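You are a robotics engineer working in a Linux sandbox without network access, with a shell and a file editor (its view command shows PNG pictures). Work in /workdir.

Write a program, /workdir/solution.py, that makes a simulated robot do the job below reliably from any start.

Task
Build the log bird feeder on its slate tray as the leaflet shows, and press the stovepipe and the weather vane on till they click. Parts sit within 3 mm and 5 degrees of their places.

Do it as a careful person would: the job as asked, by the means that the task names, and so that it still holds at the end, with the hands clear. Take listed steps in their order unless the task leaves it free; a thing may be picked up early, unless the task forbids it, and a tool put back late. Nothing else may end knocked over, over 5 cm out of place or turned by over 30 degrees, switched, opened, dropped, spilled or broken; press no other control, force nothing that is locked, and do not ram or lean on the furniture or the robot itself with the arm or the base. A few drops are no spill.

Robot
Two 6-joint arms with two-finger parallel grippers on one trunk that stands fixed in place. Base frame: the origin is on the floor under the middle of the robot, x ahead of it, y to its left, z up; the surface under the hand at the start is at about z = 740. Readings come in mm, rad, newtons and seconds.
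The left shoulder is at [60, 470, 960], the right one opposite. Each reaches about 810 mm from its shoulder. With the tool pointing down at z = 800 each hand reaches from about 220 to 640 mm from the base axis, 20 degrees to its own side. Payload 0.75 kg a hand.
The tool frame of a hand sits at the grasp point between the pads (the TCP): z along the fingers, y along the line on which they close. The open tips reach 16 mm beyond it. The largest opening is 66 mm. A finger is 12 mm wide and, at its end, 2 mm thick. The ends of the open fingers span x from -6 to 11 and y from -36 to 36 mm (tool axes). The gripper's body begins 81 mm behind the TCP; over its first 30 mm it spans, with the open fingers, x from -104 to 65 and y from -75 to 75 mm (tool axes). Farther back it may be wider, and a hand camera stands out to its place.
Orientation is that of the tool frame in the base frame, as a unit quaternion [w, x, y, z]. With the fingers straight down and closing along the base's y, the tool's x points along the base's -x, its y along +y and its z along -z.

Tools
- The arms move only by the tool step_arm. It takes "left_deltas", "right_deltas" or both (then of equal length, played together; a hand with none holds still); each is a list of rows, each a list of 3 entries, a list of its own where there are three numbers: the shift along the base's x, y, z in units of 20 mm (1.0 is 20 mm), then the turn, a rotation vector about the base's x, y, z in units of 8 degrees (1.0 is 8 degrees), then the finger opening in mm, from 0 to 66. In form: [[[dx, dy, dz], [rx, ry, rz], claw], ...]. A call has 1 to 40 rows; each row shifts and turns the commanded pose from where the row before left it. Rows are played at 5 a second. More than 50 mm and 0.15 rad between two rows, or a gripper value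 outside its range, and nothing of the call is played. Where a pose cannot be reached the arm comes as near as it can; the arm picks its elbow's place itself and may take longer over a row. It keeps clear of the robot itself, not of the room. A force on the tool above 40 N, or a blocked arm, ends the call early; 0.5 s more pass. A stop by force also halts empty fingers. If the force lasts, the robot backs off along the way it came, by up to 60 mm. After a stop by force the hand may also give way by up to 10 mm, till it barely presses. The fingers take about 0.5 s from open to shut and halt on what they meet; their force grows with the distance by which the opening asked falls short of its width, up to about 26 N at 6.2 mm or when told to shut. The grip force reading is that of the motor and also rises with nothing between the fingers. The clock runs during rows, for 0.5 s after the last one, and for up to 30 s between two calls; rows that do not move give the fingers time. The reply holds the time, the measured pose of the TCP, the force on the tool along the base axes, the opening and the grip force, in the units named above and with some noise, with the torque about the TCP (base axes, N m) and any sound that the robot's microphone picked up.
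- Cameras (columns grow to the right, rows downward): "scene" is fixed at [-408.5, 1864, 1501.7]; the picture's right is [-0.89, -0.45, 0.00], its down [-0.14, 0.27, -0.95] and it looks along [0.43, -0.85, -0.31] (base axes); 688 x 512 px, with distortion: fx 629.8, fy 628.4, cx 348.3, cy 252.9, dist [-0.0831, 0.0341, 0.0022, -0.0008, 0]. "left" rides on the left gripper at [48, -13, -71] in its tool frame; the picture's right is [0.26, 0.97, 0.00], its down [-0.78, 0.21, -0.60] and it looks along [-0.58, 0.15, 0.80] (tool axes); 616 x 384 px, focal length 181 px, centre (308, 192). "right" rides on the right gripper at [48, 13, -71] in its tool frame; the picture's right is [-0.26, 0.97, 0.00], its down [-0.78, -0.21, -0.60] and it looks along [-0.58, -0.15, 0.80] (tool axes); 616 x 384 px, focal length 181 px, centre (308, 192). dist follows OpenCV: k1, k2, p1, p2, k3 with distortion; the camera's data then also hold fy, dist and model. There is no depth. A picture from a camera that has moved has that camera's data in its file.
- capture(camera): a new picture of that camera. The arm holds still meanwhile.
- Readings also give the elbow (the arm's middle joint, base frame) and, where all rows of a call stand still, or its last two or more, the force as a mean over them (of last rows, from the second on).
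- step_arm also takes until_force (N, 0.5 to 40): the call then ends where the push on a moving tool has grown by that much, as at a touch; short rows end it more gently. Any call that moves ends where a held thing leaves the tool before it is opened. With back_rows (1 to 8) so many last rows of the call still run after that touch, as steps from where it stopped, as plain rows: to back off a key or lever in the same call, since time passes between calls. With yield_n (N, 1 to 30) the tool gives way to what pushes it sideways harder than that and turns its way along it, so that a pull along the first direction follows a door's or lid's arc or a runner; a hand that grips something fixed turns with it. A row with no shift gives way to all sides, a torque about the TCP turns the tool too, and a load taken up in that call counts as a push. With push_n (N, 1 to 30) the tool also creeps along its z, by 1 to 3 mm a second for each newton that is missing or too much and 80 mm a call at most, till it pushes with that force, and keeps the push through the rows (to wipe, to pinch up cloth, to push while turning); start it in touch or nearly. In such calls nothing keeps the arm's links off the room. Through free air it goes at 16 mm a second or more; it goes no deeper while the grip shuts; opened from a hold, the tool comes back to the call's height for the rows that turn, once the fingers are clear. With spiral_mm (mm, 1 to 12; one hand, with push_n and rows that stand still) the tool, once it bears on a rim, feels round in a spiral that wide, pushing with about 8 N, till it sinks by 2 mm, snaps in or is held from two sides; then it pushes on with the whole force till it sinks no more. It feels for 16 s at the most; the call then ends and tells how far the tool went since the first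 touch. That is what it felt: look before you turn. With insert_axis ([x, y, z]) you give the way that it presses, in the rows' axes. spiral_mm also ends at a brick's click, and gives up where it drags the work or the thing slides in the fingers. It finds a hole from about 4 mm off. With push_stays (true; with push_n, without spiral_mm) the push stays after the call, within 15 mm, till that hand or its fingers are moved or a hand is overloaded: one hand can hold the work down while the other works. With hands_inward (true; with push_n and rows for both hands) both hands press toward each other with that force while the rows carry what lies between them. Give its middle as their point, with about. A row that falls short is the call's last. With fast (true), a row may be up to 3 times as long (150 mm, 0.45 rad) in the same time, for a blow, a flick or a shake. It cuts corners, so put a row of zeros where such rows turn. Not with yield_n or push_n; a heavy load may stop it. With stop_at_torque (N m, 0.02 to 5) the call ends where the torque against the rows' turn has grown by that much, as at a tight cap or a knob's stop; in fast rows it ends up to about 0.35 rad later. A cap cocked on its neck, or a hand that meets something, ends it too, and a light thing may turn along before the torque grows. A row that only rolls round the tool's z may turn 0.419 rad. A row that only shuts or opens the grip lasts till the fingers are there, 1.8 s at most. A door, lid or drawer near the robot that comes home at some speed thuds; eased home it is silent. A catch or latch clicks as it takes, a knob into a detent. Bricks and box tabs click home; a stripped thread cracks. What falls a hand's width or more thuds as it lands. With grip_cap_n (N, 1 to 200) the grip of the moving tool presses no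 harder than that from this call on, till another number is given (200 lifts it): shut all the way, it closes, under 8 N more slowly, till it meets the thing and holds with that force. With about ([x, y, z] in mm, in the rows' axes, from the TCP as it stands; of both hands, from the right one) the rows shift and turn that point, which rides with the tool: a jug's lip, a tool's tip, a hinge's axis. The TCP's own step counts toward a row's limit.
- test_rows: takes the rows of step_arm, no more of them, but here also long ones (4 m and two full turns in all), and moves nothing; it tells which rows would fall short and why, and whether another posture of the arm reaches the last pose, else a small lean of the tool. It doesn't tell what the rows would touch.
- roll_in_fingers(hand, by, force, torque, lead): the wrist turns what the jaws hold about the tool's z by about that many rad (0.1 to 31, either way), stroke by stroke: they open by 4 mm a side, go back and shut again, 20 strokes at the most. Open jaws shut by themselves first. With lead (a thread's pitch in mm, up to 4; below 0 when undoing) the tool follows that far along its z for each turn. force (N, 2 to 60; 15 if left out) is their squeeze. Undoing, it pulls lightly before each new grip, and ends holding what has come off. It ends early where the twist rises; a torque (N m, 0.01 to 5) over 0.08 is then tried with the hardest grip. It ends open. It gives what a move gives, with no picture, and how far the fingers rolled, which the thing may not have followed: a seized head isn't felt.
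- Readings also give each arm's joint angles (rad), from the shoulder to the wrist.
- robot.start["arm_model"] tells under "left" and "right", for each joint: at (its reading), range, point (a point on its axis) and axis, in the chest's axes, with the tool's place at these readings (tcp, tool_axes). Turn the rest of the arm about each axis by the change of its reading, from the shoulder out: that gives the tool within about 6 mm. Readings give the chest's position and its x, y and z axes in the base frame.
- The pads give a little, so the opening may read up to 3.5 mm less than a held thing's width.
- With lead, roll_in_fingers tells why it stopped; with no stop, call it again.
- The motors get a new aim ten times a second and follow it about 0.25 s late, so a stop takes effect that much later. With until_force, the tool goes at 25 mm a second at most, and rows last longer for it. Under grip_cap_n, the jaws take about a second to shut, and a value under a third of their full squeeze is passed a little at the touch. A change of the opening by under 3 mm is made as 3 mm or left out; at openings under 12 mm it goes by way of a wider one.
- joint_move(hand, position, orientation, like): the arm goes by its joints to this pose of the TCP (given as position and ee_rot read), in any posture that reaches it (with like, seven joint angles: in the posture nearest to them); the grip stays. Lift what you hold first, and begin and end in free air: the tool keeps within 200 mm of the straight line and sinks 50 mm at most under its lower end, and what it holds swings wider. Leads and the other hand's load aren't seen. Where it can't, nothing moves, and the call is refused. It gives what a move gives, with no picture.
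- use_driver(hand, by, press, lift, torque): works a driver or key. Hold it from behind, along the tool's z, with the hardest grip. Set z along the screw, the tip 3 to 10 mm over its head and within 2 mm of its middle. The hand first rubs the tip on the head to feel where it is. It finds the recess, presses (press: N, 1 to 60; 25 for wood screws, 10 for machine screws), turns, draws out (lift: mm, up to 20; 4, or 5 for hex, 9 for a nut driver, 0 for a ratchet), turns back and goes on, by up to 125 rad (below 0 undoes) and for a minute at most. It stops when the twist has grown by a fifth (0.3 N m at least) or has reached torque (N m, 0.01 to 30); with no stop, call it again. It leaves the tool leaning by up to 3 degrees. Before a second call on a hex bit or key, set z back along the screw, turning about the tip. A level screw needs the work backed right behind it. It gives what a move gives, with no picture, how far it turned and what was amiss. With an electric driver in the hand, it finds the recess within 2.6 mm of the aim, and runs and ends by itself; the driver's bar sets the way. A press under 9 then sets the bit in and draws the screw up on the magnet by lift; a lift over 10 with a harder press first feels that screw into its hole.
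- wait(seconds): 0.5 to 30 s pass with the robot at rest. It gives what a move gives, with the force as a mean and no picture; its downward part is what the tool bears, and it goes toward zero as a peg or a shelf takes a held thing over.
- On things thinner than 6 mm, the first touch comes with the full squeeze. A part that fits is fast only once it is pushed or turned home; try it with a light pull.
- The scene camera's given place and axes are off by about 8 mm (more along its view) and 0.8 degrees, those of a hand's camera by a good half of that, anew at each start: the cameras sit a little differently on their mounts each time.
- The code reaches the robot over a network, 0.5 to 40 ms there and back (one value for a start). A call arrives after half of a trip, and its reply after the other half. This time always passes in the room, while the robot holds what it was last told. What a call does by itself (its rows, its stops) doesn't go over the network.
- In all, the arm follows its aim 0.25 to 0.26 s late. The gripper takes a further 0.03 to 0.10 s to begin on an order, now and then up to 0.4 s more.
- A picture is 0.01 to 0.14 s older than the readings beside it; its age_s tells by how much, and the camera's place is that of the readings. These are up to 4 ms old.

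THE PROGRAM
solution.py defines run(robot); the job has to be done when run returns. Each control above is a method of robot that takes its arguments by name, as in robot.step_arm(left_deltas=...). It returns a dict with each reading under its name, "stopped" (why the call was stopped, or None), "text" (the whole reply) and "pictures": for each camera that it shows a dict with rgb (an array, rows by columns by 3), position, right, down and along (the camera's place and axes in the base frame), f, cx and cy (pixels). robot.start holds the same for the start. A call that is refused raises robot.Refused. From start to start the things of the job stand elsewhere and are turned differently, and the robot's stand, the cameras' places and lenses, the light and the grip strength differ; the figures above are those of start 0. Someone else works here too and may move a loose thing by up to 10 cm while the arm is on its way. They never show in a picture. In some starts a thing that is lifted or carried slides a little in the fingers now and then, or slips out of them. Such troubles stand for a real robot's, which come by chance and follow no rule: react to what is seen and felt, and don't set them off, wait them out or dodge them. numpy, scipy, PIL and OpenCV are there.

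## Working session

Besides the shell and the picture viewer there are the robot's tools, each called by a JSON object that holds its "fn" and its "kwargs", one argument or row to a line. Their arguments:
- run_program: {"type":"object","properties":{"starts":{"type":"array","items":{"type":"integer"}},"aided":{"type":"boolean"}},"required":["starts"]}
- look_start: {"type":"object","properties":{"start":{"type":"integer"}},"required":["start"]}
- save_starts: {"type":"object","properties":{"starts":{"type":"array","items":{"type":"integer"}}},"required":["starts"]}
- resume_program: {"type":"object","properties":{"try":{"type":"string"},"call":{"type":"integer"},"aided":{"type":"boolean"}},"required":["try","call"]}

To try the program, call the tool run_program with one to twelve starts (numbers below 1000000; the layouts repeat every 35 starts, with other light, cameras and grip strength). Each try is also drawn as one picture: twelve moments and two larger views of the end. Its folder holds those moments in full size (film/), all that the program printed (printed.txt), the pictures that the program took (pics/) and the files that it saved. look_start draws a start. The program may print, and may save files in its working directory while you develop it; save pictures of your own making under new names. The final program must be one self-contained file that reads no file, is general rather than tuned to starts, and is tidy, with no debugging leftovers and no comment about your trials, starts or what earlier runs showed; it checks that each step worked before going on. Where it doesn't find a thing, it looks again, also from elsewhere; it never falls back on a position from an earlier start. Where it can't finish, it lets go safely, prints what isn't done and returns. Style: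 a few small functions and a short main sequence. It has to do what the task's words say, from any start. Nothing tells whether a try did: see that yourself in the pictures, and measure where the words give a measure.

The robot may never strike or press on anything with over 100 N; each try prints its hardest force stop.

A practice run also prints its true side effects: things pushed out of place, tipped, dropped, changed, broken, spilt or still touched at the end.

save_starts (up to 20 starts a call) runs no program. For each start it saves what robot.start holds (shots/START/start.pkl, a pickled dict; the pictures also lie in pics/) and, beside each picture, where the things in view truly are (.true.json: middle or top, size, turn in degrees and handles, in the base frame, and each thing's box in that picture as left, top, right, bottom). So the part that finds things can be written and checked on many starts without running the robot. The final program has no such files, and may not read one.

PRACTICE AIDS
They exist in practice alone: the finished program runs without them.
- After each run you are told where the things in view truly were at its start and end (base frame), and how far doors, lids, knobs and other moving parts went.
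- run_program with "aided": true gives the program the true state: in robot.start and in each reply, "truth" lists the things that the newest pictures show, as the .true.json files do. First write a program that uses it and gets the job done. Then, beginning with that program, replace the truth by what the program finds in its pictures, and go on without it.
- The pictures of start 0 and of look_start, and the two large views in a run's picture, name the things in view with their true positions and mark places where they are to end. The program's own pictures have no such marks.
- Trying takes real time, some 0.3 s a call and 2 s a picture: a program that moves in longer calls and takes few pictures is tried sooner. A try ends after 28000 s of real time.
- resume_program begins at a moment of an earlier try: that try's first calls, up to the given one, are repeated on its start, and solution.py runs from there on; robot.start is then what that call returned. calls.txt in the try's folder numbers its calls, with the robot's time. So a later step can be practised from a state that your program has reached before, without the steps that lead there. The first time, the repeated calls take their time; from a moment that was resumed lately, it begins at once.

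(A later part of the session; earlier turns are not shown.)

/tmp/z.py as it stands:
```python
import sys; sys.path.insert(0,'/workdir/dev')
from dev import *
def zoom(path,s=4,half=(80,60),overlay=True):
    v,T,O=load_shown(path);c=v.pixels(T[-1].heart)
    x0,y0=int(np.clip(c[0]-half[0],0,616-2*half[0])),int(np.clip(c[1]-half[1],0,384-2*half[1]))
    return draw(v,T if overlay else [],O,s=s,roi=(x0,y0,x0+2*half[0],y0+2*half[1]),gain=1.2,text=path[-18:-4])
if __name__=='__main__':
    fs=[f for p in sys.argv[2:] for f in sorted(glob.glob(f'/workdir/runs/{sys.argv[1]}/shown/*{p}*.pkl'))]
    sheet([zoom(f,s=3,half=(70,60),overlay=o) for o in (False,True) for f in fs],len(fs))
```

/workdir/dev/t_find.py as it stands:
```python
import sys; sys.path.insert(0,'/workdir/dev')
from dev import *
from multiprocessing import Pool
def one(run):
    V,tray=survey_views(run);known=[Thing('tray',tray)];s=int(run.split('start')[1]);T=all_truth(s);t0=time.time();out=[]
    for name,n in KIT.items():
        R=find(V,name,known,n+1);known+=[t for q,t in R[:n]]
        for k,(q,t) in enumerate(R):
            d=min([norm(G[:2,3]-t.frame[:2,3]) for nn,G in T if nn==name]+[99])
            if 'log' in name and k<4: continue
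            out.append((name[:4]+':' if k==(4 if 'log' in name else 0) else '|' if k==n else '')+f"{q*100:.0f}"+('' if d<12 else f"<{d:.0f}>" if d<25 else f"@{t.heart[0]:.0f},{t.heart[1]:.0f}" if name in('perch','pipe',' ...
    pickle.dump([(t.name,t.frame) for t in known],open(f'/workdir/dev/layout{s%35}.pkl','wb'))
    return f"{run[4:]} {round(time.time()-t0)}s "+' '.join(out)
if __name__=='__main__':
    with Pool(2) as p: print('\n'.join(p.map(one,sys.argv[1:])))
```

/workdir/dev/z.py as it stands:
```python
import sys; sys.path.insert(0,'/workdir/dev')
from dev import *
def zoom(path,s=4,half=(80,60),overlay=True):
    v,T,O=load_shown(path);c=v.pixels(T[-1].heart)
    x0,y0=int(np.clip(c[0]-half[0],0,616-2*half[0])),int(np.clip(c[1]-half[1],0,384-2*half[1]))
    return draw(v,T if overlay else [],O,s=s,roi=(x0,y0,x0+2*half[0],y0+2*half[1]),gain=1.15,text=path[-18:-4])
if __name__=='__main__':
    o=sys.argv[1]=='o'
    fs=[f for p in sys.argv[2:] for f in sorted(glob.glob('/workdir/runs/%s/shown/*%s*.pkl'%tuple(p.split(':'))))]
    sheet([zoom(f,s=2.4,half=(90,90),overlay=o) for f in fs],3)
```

View /tmp/a.png

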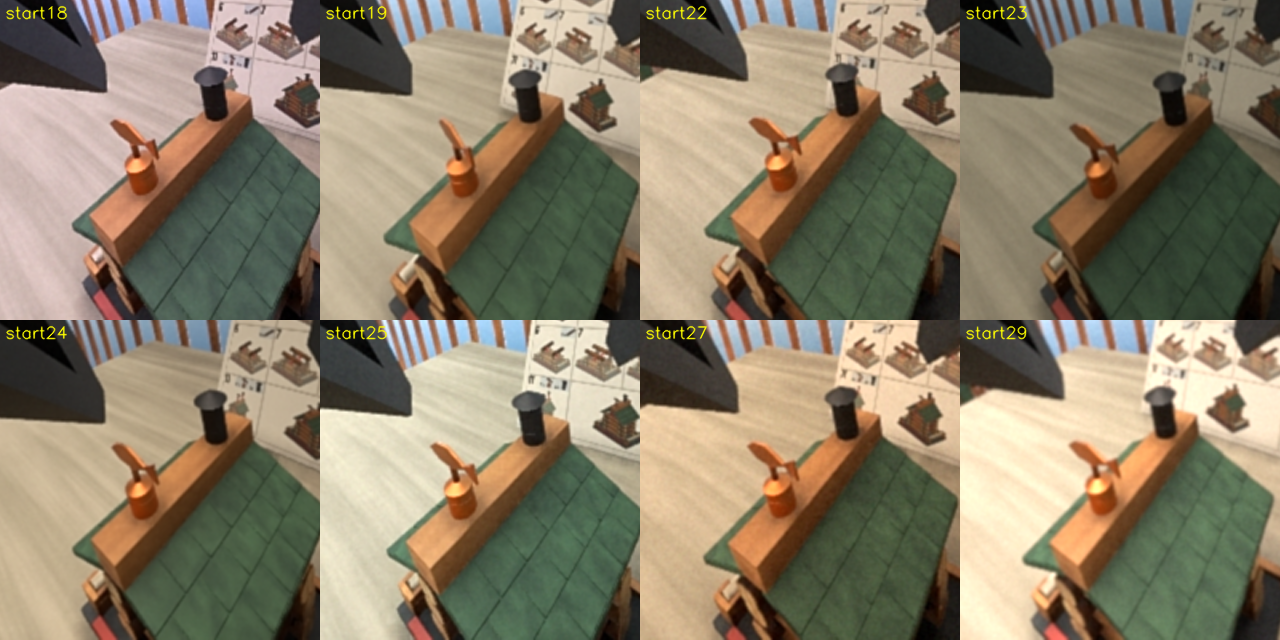

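```bash
cd /workdir; head -62 runs/038_start29/dbg.txt | grep -v "settle\|mounts" | cut -c1-170; ls runs/038_start29/shown | grep "jpg" | head -24 | tr '\n' ' '; python dev/z.py o 038_start29:0[01]??_perch; python dev/t_find.py 038_start29 | tail -1
```

```text
calibrated 14 [507.0 -4.5 754.0] -0.05 ([0.2 0.4 -0.6 -1.1 -1.0 2.4] [1.0 0.0 0.2 -3.7 -1.1 -2.5])
   search leaflet 14 ((0.53 (752.00 -103.00)))
   search roof 14 ((0.94 (573.00 -415.00)))
   search red gable 14 ((0.84 (448.00 -213.00)) (0.33 (555.00 353.00)))
   search green gable 14 ((0.88 (586.00 -235.00)) (0.27 (556.00 354.00)))
   search long log 14 ((1.08 (440.00 337.00)) (1.03 (505.00 345.00)) (0.89 (640.00 141.00)) (0.82 (554.00 353.00)) (0.82 (369.00 356.00)) (0.52 (239.00 -555.00)) (0.47 (3
   search short log 14 ((1.09 (303.00 159.00)) (1.00 (490.00 181.00)) (0.99 (684.00 288.00)) (0.97 (680.00 410.00)) (0.90 (369.00 176.00)) (0.88 (390.00 496.00)) (0.74 (3
   search perch 14 ((0.75 (308.00 -34.00)) (0.71 (370.00 -73.00)) (0.34 (472.00 162.00)))
   search pipe 14 ((0.95 (688.00 -280.00)))
   search vane 14 ((0.78 (421.00 -455.00)) (0.24 (315.00 253.00)))
STEP 0 perch call 64 t 302 cpu 35
  start perch [307.9 -34.0 746.1] right cost 0.0 grasp 0.0 direct
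    look 0.81 [-0.1 0.2 -1.0 0.0 -0.2 0.2]
    gap 10.80 [-0.8 -0.1 -0.1 -0.1 -0.2 0.3]
    load 0.82 [-0.8 -0.3 -0.4 -0.1 1.0 0.2]
    load 0.84 [0.9 0.2 0.4 0.0 0.3 0.3]
    sight 0.79 [-1.0 0.0 -0.2 -0.1 -0.1 -0.0]
    sight 0.85 [-0.8 -0.3 -0.0 0.0 -0.1 -0.0]
    nudged -1 right [-1.9 0.2 -0.1 -0.0 -0.0 0.0]
    sight 0.73 [-0.5 -2.0 -0.3 0.0 -0.1 0.1]
    perch [5.5 5.8]
    sight 0.65 [0.8 2.1 0.0 -0.1 0.1 -0.1]
    nudged 1 right [1.9 -0.3 5.9 0.4 -0.5 0.4]
    sight 0.72 [-0.8 -1.8 -0.3 0.0 -0.0 -0.1]
    perch [6.0 5.8]
  SETBACK the perch does not lie in its cradles
  start perch [506.3 -99.2 776.0] right cost 1.7 grasp 0.0 direct
    look 0.80 [-0.3 2.3 1.5 0.1 -0.1 -0.2]
    gap 8.60 [-1.1 1.9 4.4 -0.4 -0.2 -0.1]
    load 0.52 [14.2 0.4 -0.5 -0.4 -0.9 0.2]
    load 0.65 [6.1 -1.0 -0.4 0.0 1.1 -1.1]
    sight 0.88 [0.4 1.0 -0.1 -0.1 0.2 -0.1]
    sight 0.89 [-0.7 1.8 -0.0 0.0 -0.1 -0.1]
    nudged -1 right [0.0 -0.2 -1.5 -0.1 -0.1 0.0]
    sight 0.75 [0.4 -1.9 -0.3 0.0 -0.0 0.1]
    perch [-3.0 nan]
    sight 0.69 [0.5 1.9 -0.0 -0.1 0.1 -0.1]
    nudged 1 right [0.9 0.8 4.0 0.4 -0.4 0.3]
    sight 0.70 [-0.5 -2.0 -0.3 -0.1 -0.0 -0.0]
    perch [-4.2 nan]
  SETBACK the perch does not lie in its cradles
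  start perch [506.1 -99.4 776.0] right cost 1.7 grasp 0.0 direct
    look 0.11 [2.2 -2.8 0.2 0.0 0.0 -6.5]
    refound perch [501.6 -114.4 760.5] 0.70
  SETBACK the perch is not where it was
  start perch [501.6 -114.4 760.5] right cost 4.0 grasp 2.0 direct
    look 0.64 [-0.3 -1.2 0.3 -0.0 -0.1 -7.0]
    gap 10.80 [0.0 -0.4 1.1 -0.1 0.1 -0.2]
    load 0.52 [-5.2 1.8 0.2 11.9 0.3 0.6]
0066_pick.jpg 0070_load.jpg 0072_load.jpg 0072_sight.jpg 0077_sight.jpg 0085_perch.jpg 0085_sight.jpg 0087_sight.jpg 0093_perch.jpg 0093_sight.jpg 0097_pick.jpg 0101_load.jpg 0103_load.jpg 0103_sight.jpg 0108_sight.jpg 0113_perch.jpg 0113_sight.jpg 0115_sight.jpg 0120_perch.jpg 0120_sight.jpg 0124_pick.jpg 0128_pick.jpg 0132_load.jpg 0135_load.jpg start29 23s leaf:53 roof:94 red :84 |33 gree:88 |27 long:82 52? |47<14> shor:90 88 |74? perc:75 71 |34@472,162 pipe:95@688,-280 vane:78@421,-455 |24@315,253
```

View /tmp/a.png

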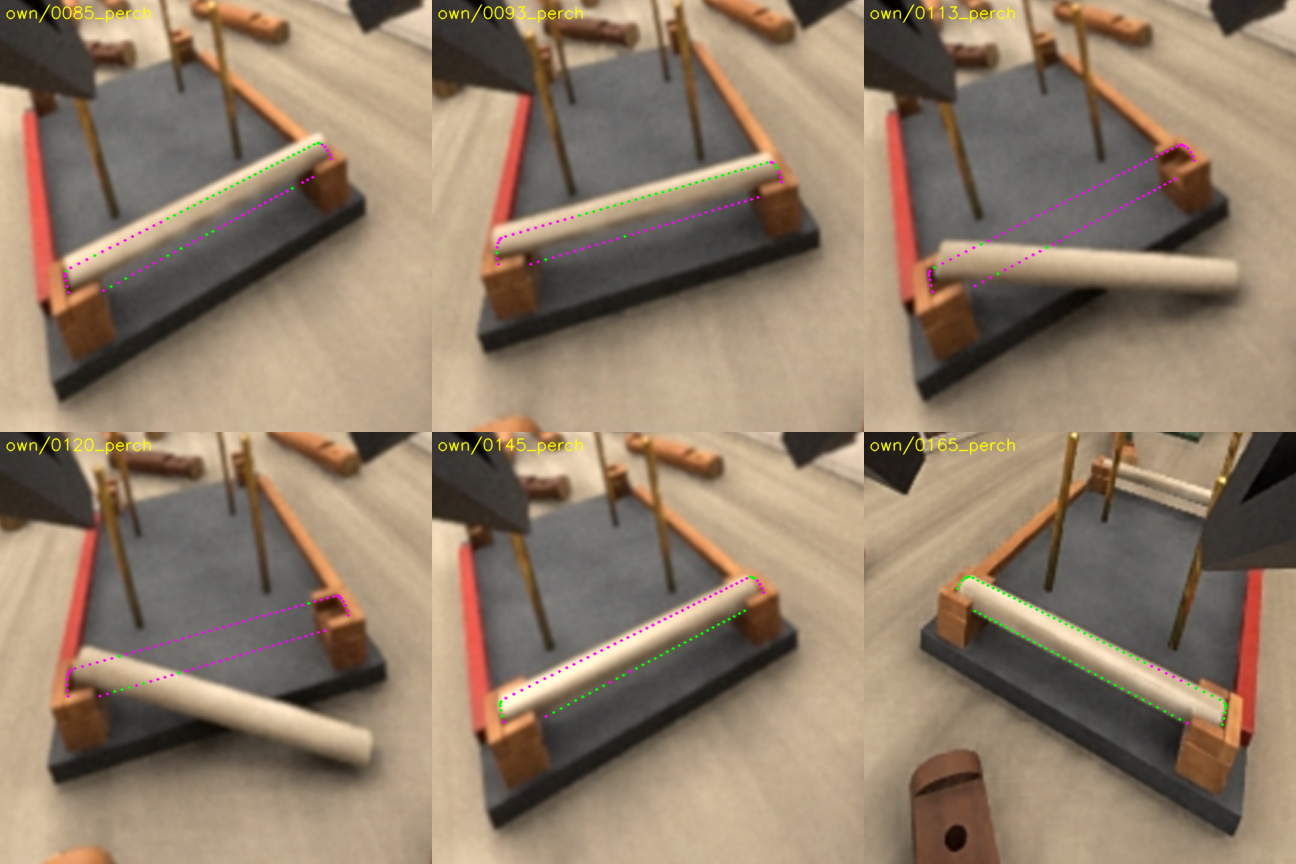

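```bash
cd /workdir; wc -l dev/src/*; cat dev/src/70_main*
```

```text
   37 dev/src/00_head.py
  136 dev/src/10_geometry.py
  101 dev/src/15_parts.py
  157 dev/src/20_vision.py
  210 dev/src/25_search.py
  269 dev/src/30_arm.py
   86 dev/src/40_setup.py
  136 dev/src/45_site.py
  227 dev/src/50_plan.py
  403 dev/src/60_handle.py
   33 dev/src/70_main.py
 1795 total
# ---------------------------------------------------------------- the job

def get_ready(robot):
    """Calibrate the arms, and find the tray and the parts."""
    arms = [Arm(robot, side) for side in SIGN]
    site = Site(arms, calibrate(arms))
    site.search(KIT, tumbled=False)
    return site


def withdraw(site):
    """Put down whatever is still held, and take both hands away from the work."""
    for arm in site.arms:
        with suppress(Setback, Failure):
            if arm.load and (spot := route_for(site, arm.load.name).spot(arm, apart=True)) is not None:
                set_down(site, arm, spot)
        with suppress(Setback, Failure):
            if arm.load:
                let_go(site, arm)
            arm.park(Relief(site.besides()))


def run(robot):
    site = None
    try:
        site = get_ready(robot)
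        for _ in STEPS:
            install(site)
    except (Failure, Setback, robot.Refused) as reason:
        remaining = STEPS[len(site.built) - 1:] if site else STEPS
        print(f'Stopped, because {reason}. Not done: {", ".join(name for name, _, _ in remaining)}.')
    if site:
        withdraw(site)
```

```bash
cd /workdir; cat dev/src/60_handle*
```

```text
# ---------------------------------------------------------------- taking and setting down

def squarings(held):
    """The poses in the hand that the flat pads can turn a part to: a flat face, or else a round side, against them."""
    x, y, z = held[:3, :3].T
    faces = unit(np.array([x, y, z, y + z, y - z]))
    for normal in [*faces, *-faces, *(unit(Y - axis[1] * axis) for axis in (x, z) if abs(axis[1]) < 0.62)]:
        if normal[1] > 0.78:
            squared = pose(rotation=turn(unit(np.cross(normal, Y)) * np.arccos(min(normal[1], 1)))) @ held
            yield shifted(squared, -Y * squared[1, 3])


def locate_load(site, arm, view, guesses=()):
    """Measure how the part sits in the fingers; tells whether it was seen there."""
    loads = [arm.load.at(arm.tool @ frame) for frame in [*guesses, arm.load.frame]]
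    if arm.load.name == 'perch':
        found, seen = snap(view, doubles(loads[0]), site.besides(), (3, 1, 1, 0.1, 1.5, 1), (8, 4, 2, 2), loads[0].frame)
    else:
        hinge, fitting = arm.tool @ pose(TIPS - 4 * Z), (site.besides(), (3, 2, 3, 4, 6, 4), (12, 8, 4, 2, 2), arm.tool)
        found, seen = snap(view, loads, *fitting)
        if found < 0.75:
            tilts = [seen.at(hinge @ pose(rotation=spin(Y, tilt)) @ inv(hinge) @ loads[0].frame) for tilt in (12, -12, 25, -25)]
            better, tilted = snap(view, tilts, *fitting)
            found, seen = max((found, seen), (better - 0.1, tilted), key=merit)
    dbg('    load', found, misfit(inv(arm.tool) @ seen.frame @ inv(arm.load.frame), np.eye(4)))
    show('load %.2f' % found, view, [seen], site.besides())
    if arm.gap < EMPTY:
        raise Setback(f'the {seen.name} has slipped out')
    arm.load = seen.at(inv(arm.tool) @ (seen if found > 0.4 else loads[0]).frame)
    return found > 0.4


def approach(site, part, arm, grasp, opening):
    """Have a close look at a part and bring the fingers to it; gives the part as seen."""
    site.go(arm, standoff(part.frame @ grasp), opening=opening)
    view = arm.look()
    site.refresh(view, part)
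    found, seen = snap_loose(view, part, site.besides(part), (20, 12, 8, 4, 2, 2), True)
    quality = found * agreement(view, seen, site.besides(part))[0]
    dbg('    look %.2f' % quality, misfit(seen.frame, part.frame))
    show('pick %.2f' % quality, view, [seen], site.besides(part))
    if quality < (0.6 if 'log' in part.name else 0.42) or taken(seen.heart, site.besides(part), 0):
        site.refind(view, part)
        raise Setback(f'the {part.name} is not where it was')
    lowest, tool = moved(seen.frame, seen.shape.corners)[:, 2].min(), seen.frame @ grasp
    known = site.loose[site.loose.index(part)] = seen.at(raised(seen.frame, (TABLE - lowest) * (lowest < TABLE + 6)))
    if abs(misfit(seen.frame, part.frame)).max() > 12 or np.isinf(arm.strain(known.frame @ grasp)):
        raise Setback(f'the {part.name} has moved')
    arm.glide(tool @ pose((0, 0, -25)), tool, step=8, rests=2)
    return known, seen


def take(site, part, arm, grasp):
    """Pinch a part and lift it."""
    width = 60 if 'gable' in part.name and abs(grasp[0, 1]) > 0.7 else WIDTH[part.name]
    known, seen = approach(site, part, arm, grasp, min(round(width + 12), 66))
    tool = seen.frame @ grasp
    arm.settle(tool, (1.5, 1.5, 1.5))
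    arm.grip(0, grip_cap_n=200)
    dbg('    gap', arm.gap, misfit(arm.tool, tool))
    if not -4 < arm.gap - width < 8:
        raise Setback(f'the fingers missed the {part.name}')
    site.loose.remove(known)
    arm.load = seen.at(inv(arm.tool) @ seen.frame)
    arm.glide(raised(arm.tool, 40), step=10, rests=2)
    if not locate_load(site, arm, arm.look(), squarings(arm.load.frame)) and part.name != 'perch':
        arm.glide(tool, step=6, rests=2)
        let_go(site, arm)
        raise Setback(f'the {part.name} was taken badly')


def drag(site, log, arm, stance, shift):
    """Press the shut fingertips into a log's notch and draw it along the table."""
    known, seen = approach(site, log, arm, stance, 0)
    tool = raised(seen.frame @ stance, -6)
    site.loose.remove(known)
    site.lost.append(seen.at(shifted(seen.frame, shift / 2)))
    arm.glide(tool, shifted(tool, shift), step=4, rests=2)
    dbg('    dragged', shift, diff(arm.tool, shifted(tool, shift)))
    arm.glide(raised(arm.tool, 50), step=8)


def fetch(site, name):
    """Take a part of a kind; but first deal with a part that is misplaced or out of reach, or that lies in the way."""
    site.search({thing.name for thing in site.lost} | ({name} - {thing.name for thing in site.loose}))
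    if not (parts := [thing for thing in site.loose if thing.name == name]):
        raise Failure(f'no {name} was found')
    for thing in (thing for thing in site.loose if misplaced(site, thing)):
        if move := route_for(site, thing.name, thing).start([thing], direct=thing.name == name):
            return take(site, *move)
        if 'log' in thing.name and not site.tray.holds(thing.heart, 8) and (pull := tow(site, thing)):
            return drag(site, thing, *pull)
    if move := route_for(site, name).start(parts):
        return take(site, *move)
    for thing in hindrances(site, parts):
        if move := route_for(site, thing.name).start([thing], direct=False):
            return take(site, *move)
    for log in parts * ('log' in name):
        if pull := tow(site, log):
            return drag(site, log, *pull)
    site.lose(parts[0])
    raise Setback(f'no {name} can be reached')


def let_go(site, arm):
    """Open the fingers and draw the hand up; the part counts as lost till it is seen again."""
    site.lost.append(arm.held)
    arm.load = None
    arm.grip(min(round(arm.gap + 13), 66))
    arm.glide(raised(arm.tool, 20), raised(arm.tool @ pose((0, 0, -20)), 35), step=8, rests=2)


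def set_down(site, arm, spot):
    """Put the held part on a free spot of the table, or as near over it as the hand gets."""
    site.go(arm, arm.bringing(raised(spot, 40)))
    locate_load(site, arm, arm.look())
    tool = arm.bringing(spot)
    tool = raised(tool, max(Relief(site.besides()).dip(tool, *hand_points(opening_for(arm.load.name))) - 2, -1))
    arm.glide(raised(tool, 15), tool, step=5, rests=2)
    arm.settle(tool, (9, 9, 2))
    let_go(site, arm)
    part = site.lost.pop()
    site.loose.append(part.at(shifted(spot, (part.frame - spot)[:3, 3] * (1, 1, 0))))


# ---------------------------------------------------------------- building

def survey(site, arm, place, tray=None):
    """Measure the load and the tray in one picture; gives the tray's frame, which stays as given if it is hidden."""
    view = arm.look()
    if not locate_load(site, arm, view):
        raise Setback(f'the {arm.load.name} is not seen in the hand')
    if (tray := site.sight(view, place[:3, 3], [arm.held], tray, tray)) is None:
        site.refind_tray()
        raise Setback('the tray was not in its place')
    return tray


def thread(site, arm, tray, rim):
    """Circle with the held part on the pins' tips, wider and wider, till it sinks onto them; gives the tray's frame."""
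    centre = np.array([0, 0, -8.0])
    arm.glide(arm.bringing(tray @ raised(rim, -7)), step=3)
    for count in range(24):
        if count % 6 == 0:
            tray = survey(site, arm, rim, tray)
        error = (arm.held.frame - tray @ rim)[:3, 3]
        dbg('      thread', count, centre, error)
        if error[2] < -4.5:
            return survey(site, arm, rim, tray) if count % 6 else tray
        centre[:2] = (centre - (0.3 if count % 6 else 0.7) * error)[:2].clip(-6, 6)
        leads = [centre + (2 + count / 5) * spin(Z, 130 * count + angle) @ X for angle in (0, 45, 90)]
        arm.follow([arm.joints(arm.bringing(shifted(tray @ rim, lead))) for lead in leads])
    raise Setback(f'the {arm.load.name} did not go on')


def lower(arm, seat):
    """Take the held part down its pins; gives the height at which it stopped."""
    while (height := arm.held.frame[2, 3] - seat[2, 3]) > 2.5:
        arm.glide(arm.bringing(raised(seat, max(height - 25, -3))), step=5)
        dbg('      lower', diff(arm.held.frame, seat))
        if arm.held.frame[2, 3] - seat[2, 3] > height - 1:
            break
    return height


def check_pins(part, rim, depth):
    """Make sure that each hole of a part has sunk onto its pin by this much."""
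    holes = np.array([(-35, 0, 0), (35, 0, 0)]) * (part.name in PINNED)
    error = moved(part.frame, holes) - moved(rim, holes)
    dbg('    threaded', misfit(part.frame, rim))
    if norm(error[:, :2], axis=1).max() > 5 or error[:, 2].max() > -depth:
        raise Setback(f'the {part.name} is not on its pins')


def insert(site, arm, route, place):
    """Bring the held part over its place and down into it."""
    aside = 120 * SIGN[arm.side] * (route.name == 'roof')
    site.go(arm, arm.bringing(site.tray.frame @ shifted(place, (0, aside, route.slide + HOVER))))
    tray = survey(site, arm, place)
    if route.name == 'perch':
        tool = arm.bringing(tray @ shifted(place, (-3.5, 0, 8)))
        arm.glide(raised(tool, 8), tool, step=4, rests=2)
        return arm.settle(tool, (1.2, 1.2, 3))
    rim = raised(place, route.slide)
    if aside:
        site.go(arm, arm.bringing(tray @ raised(rim, HOVER)))
    arm.glide(arm.bringing(tray @ raised(rim, 7)), step=5, rests=2)
    tray = thread(site, arm, survey(site, arm, place, tray), rim)
    check_pins(arm.held, tray @ rim, 1)
    points, margins = hand_points(opening_for(route.name))
    drop = np.clip(route.relief.dip(arm.bringing(site.tray.frame @ place), points, margins), 0, route.allowed + 3)
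    if lower(arm, tray @ raised(place, drop)) > 7 and route.name in PINNED:
        tray = survey(site, arm, rim, tray)
        check_pins(arm.held, tray @ rim, 8)


def view_aslant(site, arm, swerve):
    """A slanting picture of the place that is due and the tray's frame in it, or None for both."""
    name, place, _ = site.due
    part = Thing(name, site.tray.frame @ place)
    stances = product((200, 240, 300), (0,), (35, 20), np.multiply((1, 0.5), swerve * SIGN[arm.side]))
    with site.including(part):
        view = site.look_at(arm, part.frame[:3, 3], stances)
        return view, view and site.sight(view, place[:3, 3])


def measure(view, part, others):
    """A part as a picture shows it near its seat, as (quality, thing)."""
    return fit(view, [part], others, (1.5, 1.5, 3, 2, 3, 3), (12, 8, 4, 2, 2), part.frame)


def inspect(site):
    """Whether the part that is due sits in its place, seen if need be from two sides; one that hangs above it is loose."""
    name, place, slide = site.due
    arm, needed, hanging = min(site.arms, key=lambda arm: arm.parked), 0.25 if name in PRESSED else 0.5, []
    for swerve in (0, 35):
        view, tray = view_aslant(site, arm, swerve)
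        if tray is None:
            site.refind_tray()
            continue
        part, others = Thing(name, tray @ place), site.feeder(tray) + site.loose
        quality, seen = measure(view, part, others)
        dbg('    inspect', quality, misfit(seen.frame, part.frame))
        show('inspect %.2f' % quality, view, [seen], others)
        if quality > needed and np.all(abs(misfit(seen.frame, part.frame)) < (4, 4, 4.5, 5, 4, 5)):
            return True
        starts = [part.at(raised(part.frame, height)) for height in np.arange(4, slide + 4, 8)]
        quality, seen = fit(view, starts, others, (2, 2, 5, 7, 7, 3), (12, 8, 4, 2, 2))
        dbg('    hanging', quality, misfit(seen.frame, part.frame))
        hanging.append((quality * site.credit(seen) * (misfit(seen.frame, part.frame)[2] > -4), seen))
    site.loose += [seen for quality, seen in sorted(hanging, key=merit)[-1:] if quality > needed]
    return False


def stance_costs(site, part, tools):
    """For each arm, the effort of bringing its fingertips down to each of these poses at a part."""
    relief = Relief(site.besides(part))
    return np.array([effort(arm, relief, opening_for(part.name), tools, raised(tools, 35)) + tools[:, 2, 2] for arm in site.arms])


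def perch_heights(view, seat):
    """How far above its seat the bright top of the perch is seen against the slate, towards either end."""
    heights, skyward = np.arange(-6, 16, 0.25), unit(np.cross(X, moved(inv(seat), view.camera[:3, 3])))
    result = []
    for end in (-1, 1):
        points = np.arange(22, 43, 2)[:, None, None] * end * X + heights[:, None] * Z + 6 * np.sign(skyward[2]) * skyward
        profile = np.median(view.colours(view.pixels(moved(seat, points)))[..., 0], axis=0)
        edge = 6 + np.argmax(profile[:-12] - profile[12:])
        result.append(heights[edge] if profile[edge - 6] > 1.35 * profile[edge + 6] else np.nan)
    return np.array(result)


def nudge(site, place, end):
    """Push an end of the perch off the cradle's wall with the shut fingertips, so that it drops in."""
    part = Thing('perch', site.tray.frame @ place)
    stances = np.array([pinch((82 * end, place[1, 3], 30.5), yaw, roll, pitch, 0)
                        for yaw, roll, pitch in product((0, 180), (0, 15, -15, 30, -30), PITCHES[:9])])
    costs = stance_costs(site, part, site.tray.frame @ stances) + [[0.3 * arm.parked] for arm in site.arms]
    if np.isfinite(costs.min()):
        side, index = np.unravel_index(costs.argmin(), costs.shape)
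        arm, stance = site.arms[side], stances[index]
        site.go(arm, site.tray.frame @ raised(stance, 30), opening=24)
        tray = site.sight(arm.look(), stance[:3, 3], [part], otherwise=site.tray.frame)
        arm.glide(tray @ stance, step=6, rests=2, opening=0)
        arm.settle(tray @ stance, (4, 2, 1.5))
        arm.glide(tray @ shifted(stance, -22 * end * X), step=3, rests=2)
        dbg('    nudged', end, arm.side, diff(arm.tool, tray @ shifted(stance, -22 * end * X)))
        arm.glide(tray @ shifted(stance, (-16 * end, 0, 12)), tray @ shifted(stance, (-16 * end, 0, 45)), step=8)


def seat_perch(site, place):
    """Work the perch, dropped with its near end on the wall, into both cradles."""
    end = -1
    for swerve in (-35, -50):
        with suppress(Setback):
            nudge(site, place, end)
        view, tray = view_aslant(site, site.arms[int(place[1, 3] < 0)], swerve)
        heights = np.full(2, np.nan) if tray is None else perch_heights(view, tray @ place)
        dbg('    perch', heights)
        show('perch', view, [Thing('perch', site.tray.frame @ place if tray is None else tray @ place)], site.besides())
        if -1.5 < heights.min() and heights.max() < 4 and np.ptp(heights) < 2.5:
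            return
        end = np.sign(heights[1] - heights[0]) if np.ptp(heights) > 1.5 else -end
    site.loose.append(Thing('perch', site.tray.frame @ place))
    raise Setback('the perch does not lie in its cradles')


def straighten(arm, tool):
    """Turn the vane on its pin by pinching the fish between the flat pads."""
    arm.glide(raised(tool, 15), step=5, rests=2)
    arm.settle(raised(tool, 15), (0.8, 0.8, 3))
    arm.grip(0, grip_cap_n=200)
    arm.grip(20)


def press(site, arm, part, stance):
    """Press the pipe or the vane straight down with the fingertips, harder and harder, till it clicks."""
    place, tray = inv(site.tray.frame) @ part.frame, site.tray.frame
    site.go(arm, raised(part.frame @ stance, 35), opening=20)
    for height in (16, 6):
        view = arm.look()
        tray = site.sight(view, place[:3, 3], [], tray, tray)
        if part.name == 'vane':
            quality, seen = measure(view, part.at(tray @ place), site.feeder(tray))
            dbg('    vane', quality, misfit(seen.frame, tray @ place))
            show('vane %.2f' % quality, view, [seen], site.feeder(tray))
            if quality < 0.4 or abs(misfit(seen.frame, tray @ place)[5]) > 2:
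                straighten(arm, tray @ place @ stance)
        arm.glide(raised(tray @ place @ stance, height), step=5, rests=2)
    tool, lead = tray @ place @ stance, np.zeros(2)
    arm.grip(9)
    arm.settle(raised(tool, 4), (1, 1, 4))
    for force in (1.5, 3, *range(5, 30, 3)):
        error = (tool - arm.tool)[:3, 3]
        lead += 0.5 * (error[:2] - error[:2].clip(-0.8, 0.8))
        arm.push(shifted(tool, (*lead, -error[2])), force)
        dbg('    push', force, diff(arm.tool, tool), np.array(arm.reply[arm.side + '_mean force']), arm.gap)
        if arm.clicked:
            break


def press_home(site, name, place):
    """Press the pipe or the vane till it clicks, from another side each time."""
    tried = np.zeros((len(site.arms), len(stances := pressings(name))))
    for _ in range(5):
        part = Thing(name, site.tray.frame @ place)
        costs = stance_costs(site, part, part.frame @ stances)
        if any(arm.clicked for arm in site.arms) or np.isinf(costs.min()):
            break
        side, stance = np.unravel_index((costs + tried).argmin(), costs.shape)
        arm, tried[side] = site.arms[side], tried[side] + 0.5 * (stances[:, :3, 2] @ stances[stance, :3, 2] > 0.95)
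        dbg('  press', arm.side, costs[side, stance], stances[stance, :3, 2])
        with suppress(Setback), site.including(part):
            press(site, arm, part, stances[stance])
        with suppress(Setback):
            arm.glide(raised(arm.tool, 3), rests=2)
            arm.glide(raised(arm.tool, 40), step=6, opening=16)
        if not arm.clicked and not inspect(site):
            raise Setback(f'the {name} is off its pin')
    if not any(arm.clicked for arm in site.arms):
        raise Failure(f'the {name} did not click')


def secure(site):
    """Finish off the part that has been put in its place, and count it as built."""
    name, place, _ = site.due
    if name == 'perch':
        seat_perch(site, place)
    elif name in PRESSED:
        press_home(site, name, place)
    site.built.append(Thing(name, site.tray.frame @ place))


def deliver(site, arm, may_insert):
    """Put the held part in its place, or else on the table for a better grasp; tells whether it went in its place."""
    route = route_for(site, arm.load.name)
    due = route.name == site.due[0]
    if not (due and may_insert) or (place := route.place(arm)) is None:
        if (spot := route.spot(arm, apart=not due)) is None:
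            raise Failure(f'there is nowhere to put the {route.name}')
        dbg('  stage', spot[:3, 3], heading(spot))
        set_down(site, arm, spot)
        return False
    for hand in site.arms:
        hand.clicked = False
    try:
        insert(site, arm, route, place)
    except Setback:
        if not arm.clicked:
            raise
    let_go(site, arm)
    return True


def recover(site):
    """After a setback, get the hands free and empty."""
    for arm in (arm for arm in site.arms if not arm.parked):
        if arm.load and arm.gap < EMPTY:
            site.lost.append(arm.held)
            arm.load = None
        if not arm.load:
            arm.grip(max(arm.opening, min(arm.gap + 12, 66), 30))
        arm.glide(raised(arm.tool @ pose((0, 0, -10 * (not arm.load))), 25), step=8)


def install(site):
    """Fetch the part that is due and build it in; what is done next always follows from what is known by then."""
    name, deliveries = site.due[0], 0
    for site.attempt in range(40):
        try:
            if arm := next((arm for arm in site.arms if arm.load), None):
                deliveries += 1
                if deliver(site, arm, deliveries <= 2) and name not in PINNED:
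                    return secure(site)
            elif site.attempt and site.missing()[name] and inspect(site):
                return secure(site)
            else:
                deliveries = 0
                fetch(site, name)
        except Setback as setback:
            dbg('  SETBACK', setback)
            recover(site)
    raise Failure(f'the {name} would not go into its place')
```

```bash
cd /workdir; cat dev/src/00_head.py dev/src/15_parts.py dev/src/45_site.py dev/src/40_setup.py
```

```text
from collections import Counter
from contextlib import contextmanager, suppress
from functools import cache, cached_property
from itertools import product
from operator import itemgetter

import cv2
import numpy as np
from numpy.linalg import inv, norm
from scipy.ndimage import distance_transform_edt, maximum_filter1d
from scipy.optimize import least_squares
from scipy.spatial import ConvexHull
from scipy.spatial.transform import Rotation

TABLE = 740.0
merit = itemgetter(0)

# Ranges of log(red / green), log(blue / green) and log(green), each relative to the table's colour.
COLOURS = {
    'table': [(-0.08, 0.06), (-0.08, 0.10), (-1.6, 0.8)],
    'pine': [(0.15, 0.55), (-0.70, -0.18), (-1.6, 0.5)],
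    'walnut': [(0.15, 0.50), (-0.30, 0.02), (-2.0, 0.0)],
    'grain': [(0.03, 0.25), (-0.50, -0.10), (-1.8, 0.0)],
    'birch': [(-0.08, 0.06), (-0.12, 0.10), (-0.8, 1.0)],
    'slate': [(-0.22, -0.06), (0.10, 0.28), (-1.8, 0.0)],
    'red': [(0.45, 1.30), (-0.20, 0.18), (-2.2, -0.1)],
    'green': [(-0.80, -0.22), (-0.25, 0.15), (-2.2, 0.1)],
    'brass': [(-0.05, 0.45), (-1.30, -0.15), (-1.8, 0.9)],
    'copper': [(0.28, 1.00), (-1.20, -0.25), (-1.8, 0.6)],
    'black': [(-0.25, 0.05), (-0.02, 0.32), (-3.5, -0.6)],
    'iron': [(-0.25, 0.30), (-0.15, 0.32), (-3.5, -0.6)],
    'ink': [(-0.40, 0.60), (-0.60, 0.25), (-3.0, -0.4)],
    'hole': [(-0.20, 0.80), (-0.90, 0.25), (-4.0, -0.45)],
    'finger': [(-0.25, 0.15), (-0.10, 0.35), (-3.5, -0.4)],
}
MATERIAL = {name: index for index, name in enumerate(COLOURS)}
PALETTE = np.array(list(COLOURS.values()), np.float32)
# ---------------------------------------------------------------- the parts, as measured

def log_solids(wood, hole):
    """A notched log along x with a hole on either side of its middle."""
    core = rod([(-hole - 14, 11.8), (hole + 14, 11.8)], 2.7)
    core[:, 2] = np.where(abs(core[:, 2]) > 5.5, np.sign(core[:, 2]) * 6, core[:, 2])
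    solids = [(wood, core), (wood, rod([(14 - hole, 11.8), (hole - 14, 11.8)], 2.7))]
    for end in (1, -1):
        solids.append((wood, rod([(end * (hole + x), r) for x, r in [(14, 11.8), (21, 11.8), (22, 10.8)]], 2.7)))
        solids.append(('grain', rod([(end * (hole + x), 10.5) for x in (22, 22.05)], 2.7)))
        solids += [disc(end * hole, z, 3.4) for z in both(6)]
    return solids


def gable_solids(paint, pin):
    face = [(-30, 8), (30, 8), (30, 38.5), (7, 53), (-7, 53), (-30, 38.5)]
    spike = lathe([(53, pin), (85.5, pin), (87, pin - 1)])
    return log_solids('pine', 45) + [(paint, plate(face, 11.8)), ('brass', spike)]


def roof_solids():
    """The origin is on top of the ridge beam, and x runs from the small hole to the large one."""
    slope = [(12, -20.6), (73, -61.7), (69.5, -66), (12, -26.6)]
    solids = [('pine', box(both(66), both(12), (-22, 0))), disc(-35, 0, 4.3), disc(35, 0, 6.25)]
    return solids + [('green', np.array([(x, side * y, z) for x in both(66) for y, z in slope])) for side in (1, -1)]


def vane_solids():
    """The origin is at the mouth of the socket, and x points to the fish's head."""
    body = [(19.3, 37.2), (11.6, 43), (-0.3, 44.7), (-12.8, 37.2), (-0.8, 29.6), (12.1, 31.4)]
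    tail = [(-12.3, 37.2), (-20.6, 43.4), (-20.6, 29.6)]
    solids = lathe([(0, 8), (17.7, 8)]), lathe([(17.7, 1.9), (30.6, 1.9)], sides=8), plate(body, 1.6), plate(tail, 1.6)
    return [('copper', points) for points in solids]


def pipe_solids():
    profiles = [(0, 9), (30.5, 9)], [(30.5, 6), (33.4, 6)], [(33.4, 13), (34, 13), (42.5, 0.5)]
    return [('iron', lathe(profile)) for profile in profiles]


def tray_solids():
    """The origin is on top of the slate, and x points away from the red rail."""
    solids = [('slate', box(both(72), both(105), (-0.5, 0))), ('black', box(both(72), both(105), (-11.5, -0.5))),
              ('black', box(both(30), both(60), (-14, -11.5))),
              ('red', box((-72, -64), both(80), (0, 8))), ('pine', box((66, 72), both(80), (0, 8)))]
    cradle = [box((48, 64), (82, 104), (0, 16)), box((59, 64), (82, 104), (16, 24.5)),
              box((48, 59), (82, 86), (16, 24.5)), box((48, 59), (100, 104), (16, 24.5))]
    for x, y in [(1, 1), (1, -1), (-1, 1), (-1, -1)]:
        solids.append(('brass', lathe([(0, 2.5), (91.5, 2.5), (93.3, 1)], 35 * x, 45 * y)))
        solids += [('pine', block * (x, y, 1)) for block in cradle]
    return solids


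def leaflet_solids():
    """The leaning card, known by its picture of the feeder from above; the origin is on its bottom edge."""
    printed = [('green', 0.6, (7, 36), (15, 77)), ('green', 0.6, (-36, -7), (15, 77)), ('pine', 0.6, (-7, 7), (15, 77)),
               ('ink', 0.3, both(51), (11, 81)), ('table', 0.0, (-91, 329), (0, 297))]
    return [(colour, box((-raised, 1), across, up) @ spin(Y, 30).T) for colour, raised, across, up in printed]


SHAPES = {name: Shape(solids) for name, solids in {
    'tray': tray_solids(),
    'leaflet': leaflet_solids(),
    'perch': [('birch', rod([(-58, 5.3), (-57.3, 6), (57.3, 6), (58, 5.3)], 2, 16))],
    'long log': log_solids('pine', 45),
    'short log': log_solids('walnut', 35),
    'red gable': gable_solids('red', 3),
    'green gable': gable_solids('green', 5),
    'roof': roof_solids(),
    'vane': vane_solids(),
    'pipe': pipe_solids(),
}.items()}

KIT = Counter({'leaflet': 1, 'roof': 1, 'red gable': 1, 'green gable': 1, 'long log': 6, 'short log': 6, 'perch': 2,
               'pipe': 1, 'vane': 1})
REVERSIBLE = 'perch', 'long log', 'short log', 'red gable', 'green gable'
PINNED = 'long log', 'short log', 'red gable', 'green gable', 'roof'
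PRESSED = 'pipe', 'vane'
RESTS = {name: [np.eye(3)] for name in SHAPES}
RESTS['pipe'] = [spin(Y, 83)]
RESTS['red gable'] = RESTS['green gable'] = [np.eye(3), spin(X, 95.3)]
RESTS['vane'] += [spin(X, 90) @ spin(Z, roll) for roll in (0, 180, -16, 16, 164, 196)]


def leaflet_steps():
    """The parts in the leaflet's order, each with its place on the tray and how far it slides down into it."""
    for y in both(93):
        yield 'perch', pose((0, y, 22)), 8.5
    for z in (12, 36, 60):
        for x in both(-35):
            yield 'long log', pose((x, 0, z), spin(Z, 90)), 99.3 - z
        for y in both(45):
            yield 'short log', pose((0, y, z + 12)), 87.3 - z
    yield 'green gable', pose((35, 0, 84), spin(Z, 90)), 15.3
    yield 'red gable', pose((-35, 0, 84), spin(Z, 90)), 15.3
    yield 'roof', pose((0, 0, 161)), 32
    yield 'pipe', pose((35, 0, 161)), 10
    yield 'vane', pose((-35, 0, 161), spin(Z, 90)), 10


STEPS = list(leaflet_steps())
# ---------------------------------------------------------------- keeping track of the table

class Site:
    """What is known of the table: the tray with what is built on it, and the things that lie around."""

    def __init__(self, arms, tray):
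        self.arms, self.built, self.loose = arms, [Thing('tray', tray)], []
        self.lost, self.doubted, self.attempt = [], [], 0

    @property
    def tray(self):
        return self.built[0]

    @property
    def due(self):
        """The leaflet's next step."""
        return STEPS[len(self.built) - 1]

    def besides(self, *things):
        return [thing for thing in self.built + self.loose if thing not in things]

    @contextmanager
    def including(self, part):
        """Reckon for a while with a part that is neither loose nor built yet."""
        self.loose.append(part)
        try:
            yield
        finally:
            self.loose.remove(part)

    def feeder(self, tray):
        """The tray and what is built on it, as they stand when the tray has this frame."""
        return [thing.at(tray @ inv(self.tray.frame) @ thing.frame) for thing in self.built]

    def sight(self, view, point, others=(), expected=None, otherwise=None):
        """The tray's frame as a camera sees it around a point on it, if it does; the map follows it."""
        tray = level(self.tray.frame if expected is None else expected)
        motion, found = align(view, self.feeder(tray), [*self.loose, *others], tray @ pose(point),
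                              (3, 3, 0.25, 0.25, 0.25, 0.7), (12, 8, 4, 2, 2))
        dbg('    sight %.2f' % found, diff(motion @ tray @ pose(point), tray @ pose(point)))
        show('sight %.2f' % found, view, self.feeder(motion @ tray), [*self.loose, *others])
        if found < 0.35:
            return otherwise
        tray = motion @ tray
        if abs(misfit(level(tray), self.tray.frame)).max() > 1.5:
            self.built = self.feeder(level(tray))
        return tray

    def refind_tray(self):
        """Look for the tray from above, with a free hand."""
        for arm, roll in product(self.arms, (0, 70, -70)):
            view = None if arm.load else self.look_at(arm, self.tray.heart, [(330, roll)])
            seen = view and spot_tray(view, [self.tray.frame])
            if seen is not None and self.sight(view, np.zeros(3), [], seen) is not None:
                return
        raise Failure('the tray is no longer seen')

    def missing(self):
        return KIT - Counter(thing.name for thing in self.built + self.loose)

    def go(self, arm, goal, **options):
        """Swing one arm to a pose, with the other one out of its way."""
        relief = Relief(self.besides())
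        for other in self.arms:
            if other is not arm:
                other.park(relief)
        arm.swing(goal, relief, **options)

    def lose(self, thing):
        dbg('    lost', thing.name, thing.heart)
        self.loose = [other for other in self.loose if other is not thing]
        self.lost.append(thing)
        self.doubted.append(thing.heart)

    def credit(self, thing):
        """How far a find is to be trusted, in view of those at its place that came to nothing."""
        return 0.8 ** sum(norm(thing.heart - point) < 25 for point in self.doubted)

    def refresh(self, view, *skipped):
        """Follow up the loose things that a picture should show and does not."""
        for thing in [thing for thing in self.loose if thing not in skipped and thing.name != 'leaflet']:
            if norm(thing.heart - view.camera[:3, 3]) < 330:
                suits, share = agreement(view, thing, self.besides(thing))
                if share > 0.7 and suits < 0.3:
                    dbg('    refresh', thing.name, thing.heart, suits, share)
                    self.refind(view, thing)

    def refind(self, view, thing):
        """Look for a loose thing around its last place; gives it as found, or None."""
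        for quality, seen in find([view], thing.name, self.besides(thing), centre=thing.heart, reach=130, tumbled=True):
            dbg('    refound', thing.name, seen.heart, quality)
            if quality > 0.5:
                self.loose[self.loose.index(thing)] = seen
                return seen
        return self.lose(thing)

    def look_at(self, arm, point, stances):
        """A picture of a point from the first stance that the hand can take, or None."""
        relief, (points, margins) = Relief(self.besides()), hand_points(66)
        for goal in (arm.viewpoint(point, *stance) for stance in stances):
            if goal is not None and relief.dip(goal, points, margins + 2) < 0:
                self.go(arm, goal, opening=66)
                return arm.look()
        return None

    def views(self, targets, distance):
        """Pictures of points on the table, each given with a roll of the hand and taken by the nearer arm."""
        views = [self.look_at(arm, np.array([x, y, TABLE]), [(distance, roll * SIGN[arm.side])])
                 for arm in sorted(self.arms, key=lambda arm: arm.parked) for (x, y), roll in targets if y * SIGN[arm.side] >= 0]
        return [view for view in views if view is not None]

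    def rounds(self):
        """Sets of pictures, each with the quality that a find must have: first where things were lost, then everywhere."""
        for thing, (distance, roll) in product(self.lost, ((250, 0), (330, 80))):
            yield self.views([(thing.heart[:2], roll)], distance), 0.5
        middle = self.tray.frame[1, 3]
        spots = [(300, 370, 0), (310, 130, 0), (480, 400, -40), (650, 390, 0), (620, 150, 0), (510, 250, 60)]
        for distance, twist, needed in ((270, 0, 0.47), (310, 70, 0.42), (230, -70, 0.3)):
            targets = [((x, middle + sign * y), roll + twist) for sign in (1, -1) for x, y, roll in spots]
            yield self.views(targets + [((310, middle), twist - 40), ((650, middle), twist + 40)], distance), needed

    def search(self, names, tumbled=True):
        """Look round till all things of these kinds are known, or all views are tried."""
        rounds = self.rounds()
        while any(name in names for name in self.missing()):
            views, needed = next(rounds, (None, None))
            if views is None:
                break
            for view in views:
                self.refresh(view)
            for name, count in self.missing().items():
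                fits = [(quality * self.credit(seen), seen)
                        for quality, seen in find(views, name, self.besides(), count + 1, tumbled=tumbled)]
                dbg('   search', name, len(views), [(round(quality, 2), seen.heart[:2].round().tolist()) for quality, seen in fits])
                self.loose += [seen for quality, seen in sorted(fits, key=merit, reverse=True)[:count] if quality > needed]
        self.lost = []
# ---------------------------------------------------------------- getting to know the arms

def find_mount(arm):
    """Where the camera sits on the hand, by the outline of the fingertips in its last picture."""
    tips, roots = ([(Shape(finger_solids(arm.gap, *span)), np.eye(4))] for span in ((0, 1), (1, 5)))
    fits = []
    for along in (0, -10, 10, 20):
        camera = nominal_mount(arm.side) @ pose((0, 0, along))
        motion, found = align(View(arm.picture, camera, arm.white), tips, roots, camera,
                              (5, 5, 10, 0.15, 0.15, 0.3), (30, 16, 8, 4, 2), spacing=2)
        fits.append((found, inv(motion) @ camera))
    return max(fits, key=merit)[1]


def typical(frames):
    """The one of several frames that lies nearest to the others."""
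    positions = np.array(frames)[:, :3, 3]
    return frames[norm(positions - positions[:, None], axis=2).sum(axis=1).argmin()]


def level(tray):
    """A frame of the tray, set flat on the table."""
    return pose((*tray[:2, 3], resting('tray')[2, 3]), spin(Z, heading(tray)))


def spot_tray(view, expected):
    """The tray's frame in the picture of a camera whose pose is only roughly known, or None."""
    def starts():
        yield from expected
        for share, (_, tray) in product((0, 0.1, -0.1), guesses(view, 'tray', 0, [], view.camera[:3, 3], 450)[:4]):
            yield shifted(tray.frame, share * (view.camera - tray.frame)[:3, 3])
    best, result = 0.6, None
    for frame in starts():
        for reaches in ((20, 12, 8), (8, 4, 2, 2)):
            motion, found = align(view, [(SHAPES['tray'], frame)], [], frame, (10, 10, 25, 3, 3, 5), reaches)
            frame = motion @ frame
        if found > best:
            best, result = found, frame
        if best > 0.72:
            break
    return result


def fit_arms(sightings, mounts, tray):
    """Set the joints' offsets and the cameras' turn so that all sightings of the tray agree; gives its frame."""
    tips = pose(TIPS)

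    def apply(x):
        for arm, angles in zip(mounts, np.radians(x[3:]).reshape(-1, 9)):
            arm.offsets, arm.mount = angles[:6], tips @ pose(rotation=turn(angles[6:])) @ inv(tips) @ typical(mounts[arm])
        return level(pose(x[:3], spin(Z, x[2])))

    def errors(x):
        frame = apply(x)
        return np.concatenate([x[3:] / np.tile([2] * 6 + [0.45] * 3, len(mounts))] + [
            misfit(forward(arm.side, read + arm.offsets) @ arm.mount @ seen, frame) / (1, 1, 1.5, 0.4, 0.4, 0.3)
            for arm, read, seen in sightings])
    start = np.concatenate([tray[:2, 3], [heading(tray)], np.zeros(9 * len(mounts))])
    x = least_squares(errors, least_squares(errors, start).x, loss='soft_l1', f_scale=2).x
    return apply(x)


def calibrate(arms):
    """Show the tray to both hands from several sides; gives its frame."""
    sightings, mounts, tray = [], {arm: [find_mount(arm)] for arm in arms}, None
    arms[1].park(Relief([]))
    for arm in arms:
        rough = [(np.array([460, y * SIGN[arm.side], TABLE]), 360, roll) for roll in (0, 70) for y in (30, 200, -140)]
        close = [(270, 0, 0, 0), (250, 100, 25, -25), (290, -100, 0, 0), (250, -50, 35, 25), (300, 150, 10, 0), (240, 45, 0, 20)]
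        while close:
            known = any(other is arm for other, _, _ in sightings)
            if not known and not rough:
                raise Failure('the tray was not found')
            goal = arm.viewpoint(tray[:3, 3], *close.pop(0)) if known else arm.viewpoint(*rough.pop(0))
            if goal is not None:
                arm.swing(goal, Relief([]))
                view = arm.look()
                mounts[arm].append(find_mount(arm))
                seen = spot_tray(view, [] if tray is None else [tray])
                if seen is not None:
                    sightings.append((arm, arm.read, inv(view.camera) @ seen))
                    tray = fit_arms(sightings, mounts, seen if tray is None else tray)
        arm.park(Relief([]))
    dbg('mounts', [np.array([misfit(m, nominal_mount(arm.side))[2] for m in mounts[arm]]) for arm in arms])
    dbg('calibrated', len(sightings), tray[:3, 3], heading(tray), [np.degrees(arm.offsets) for arm in arms])
    return tray
```

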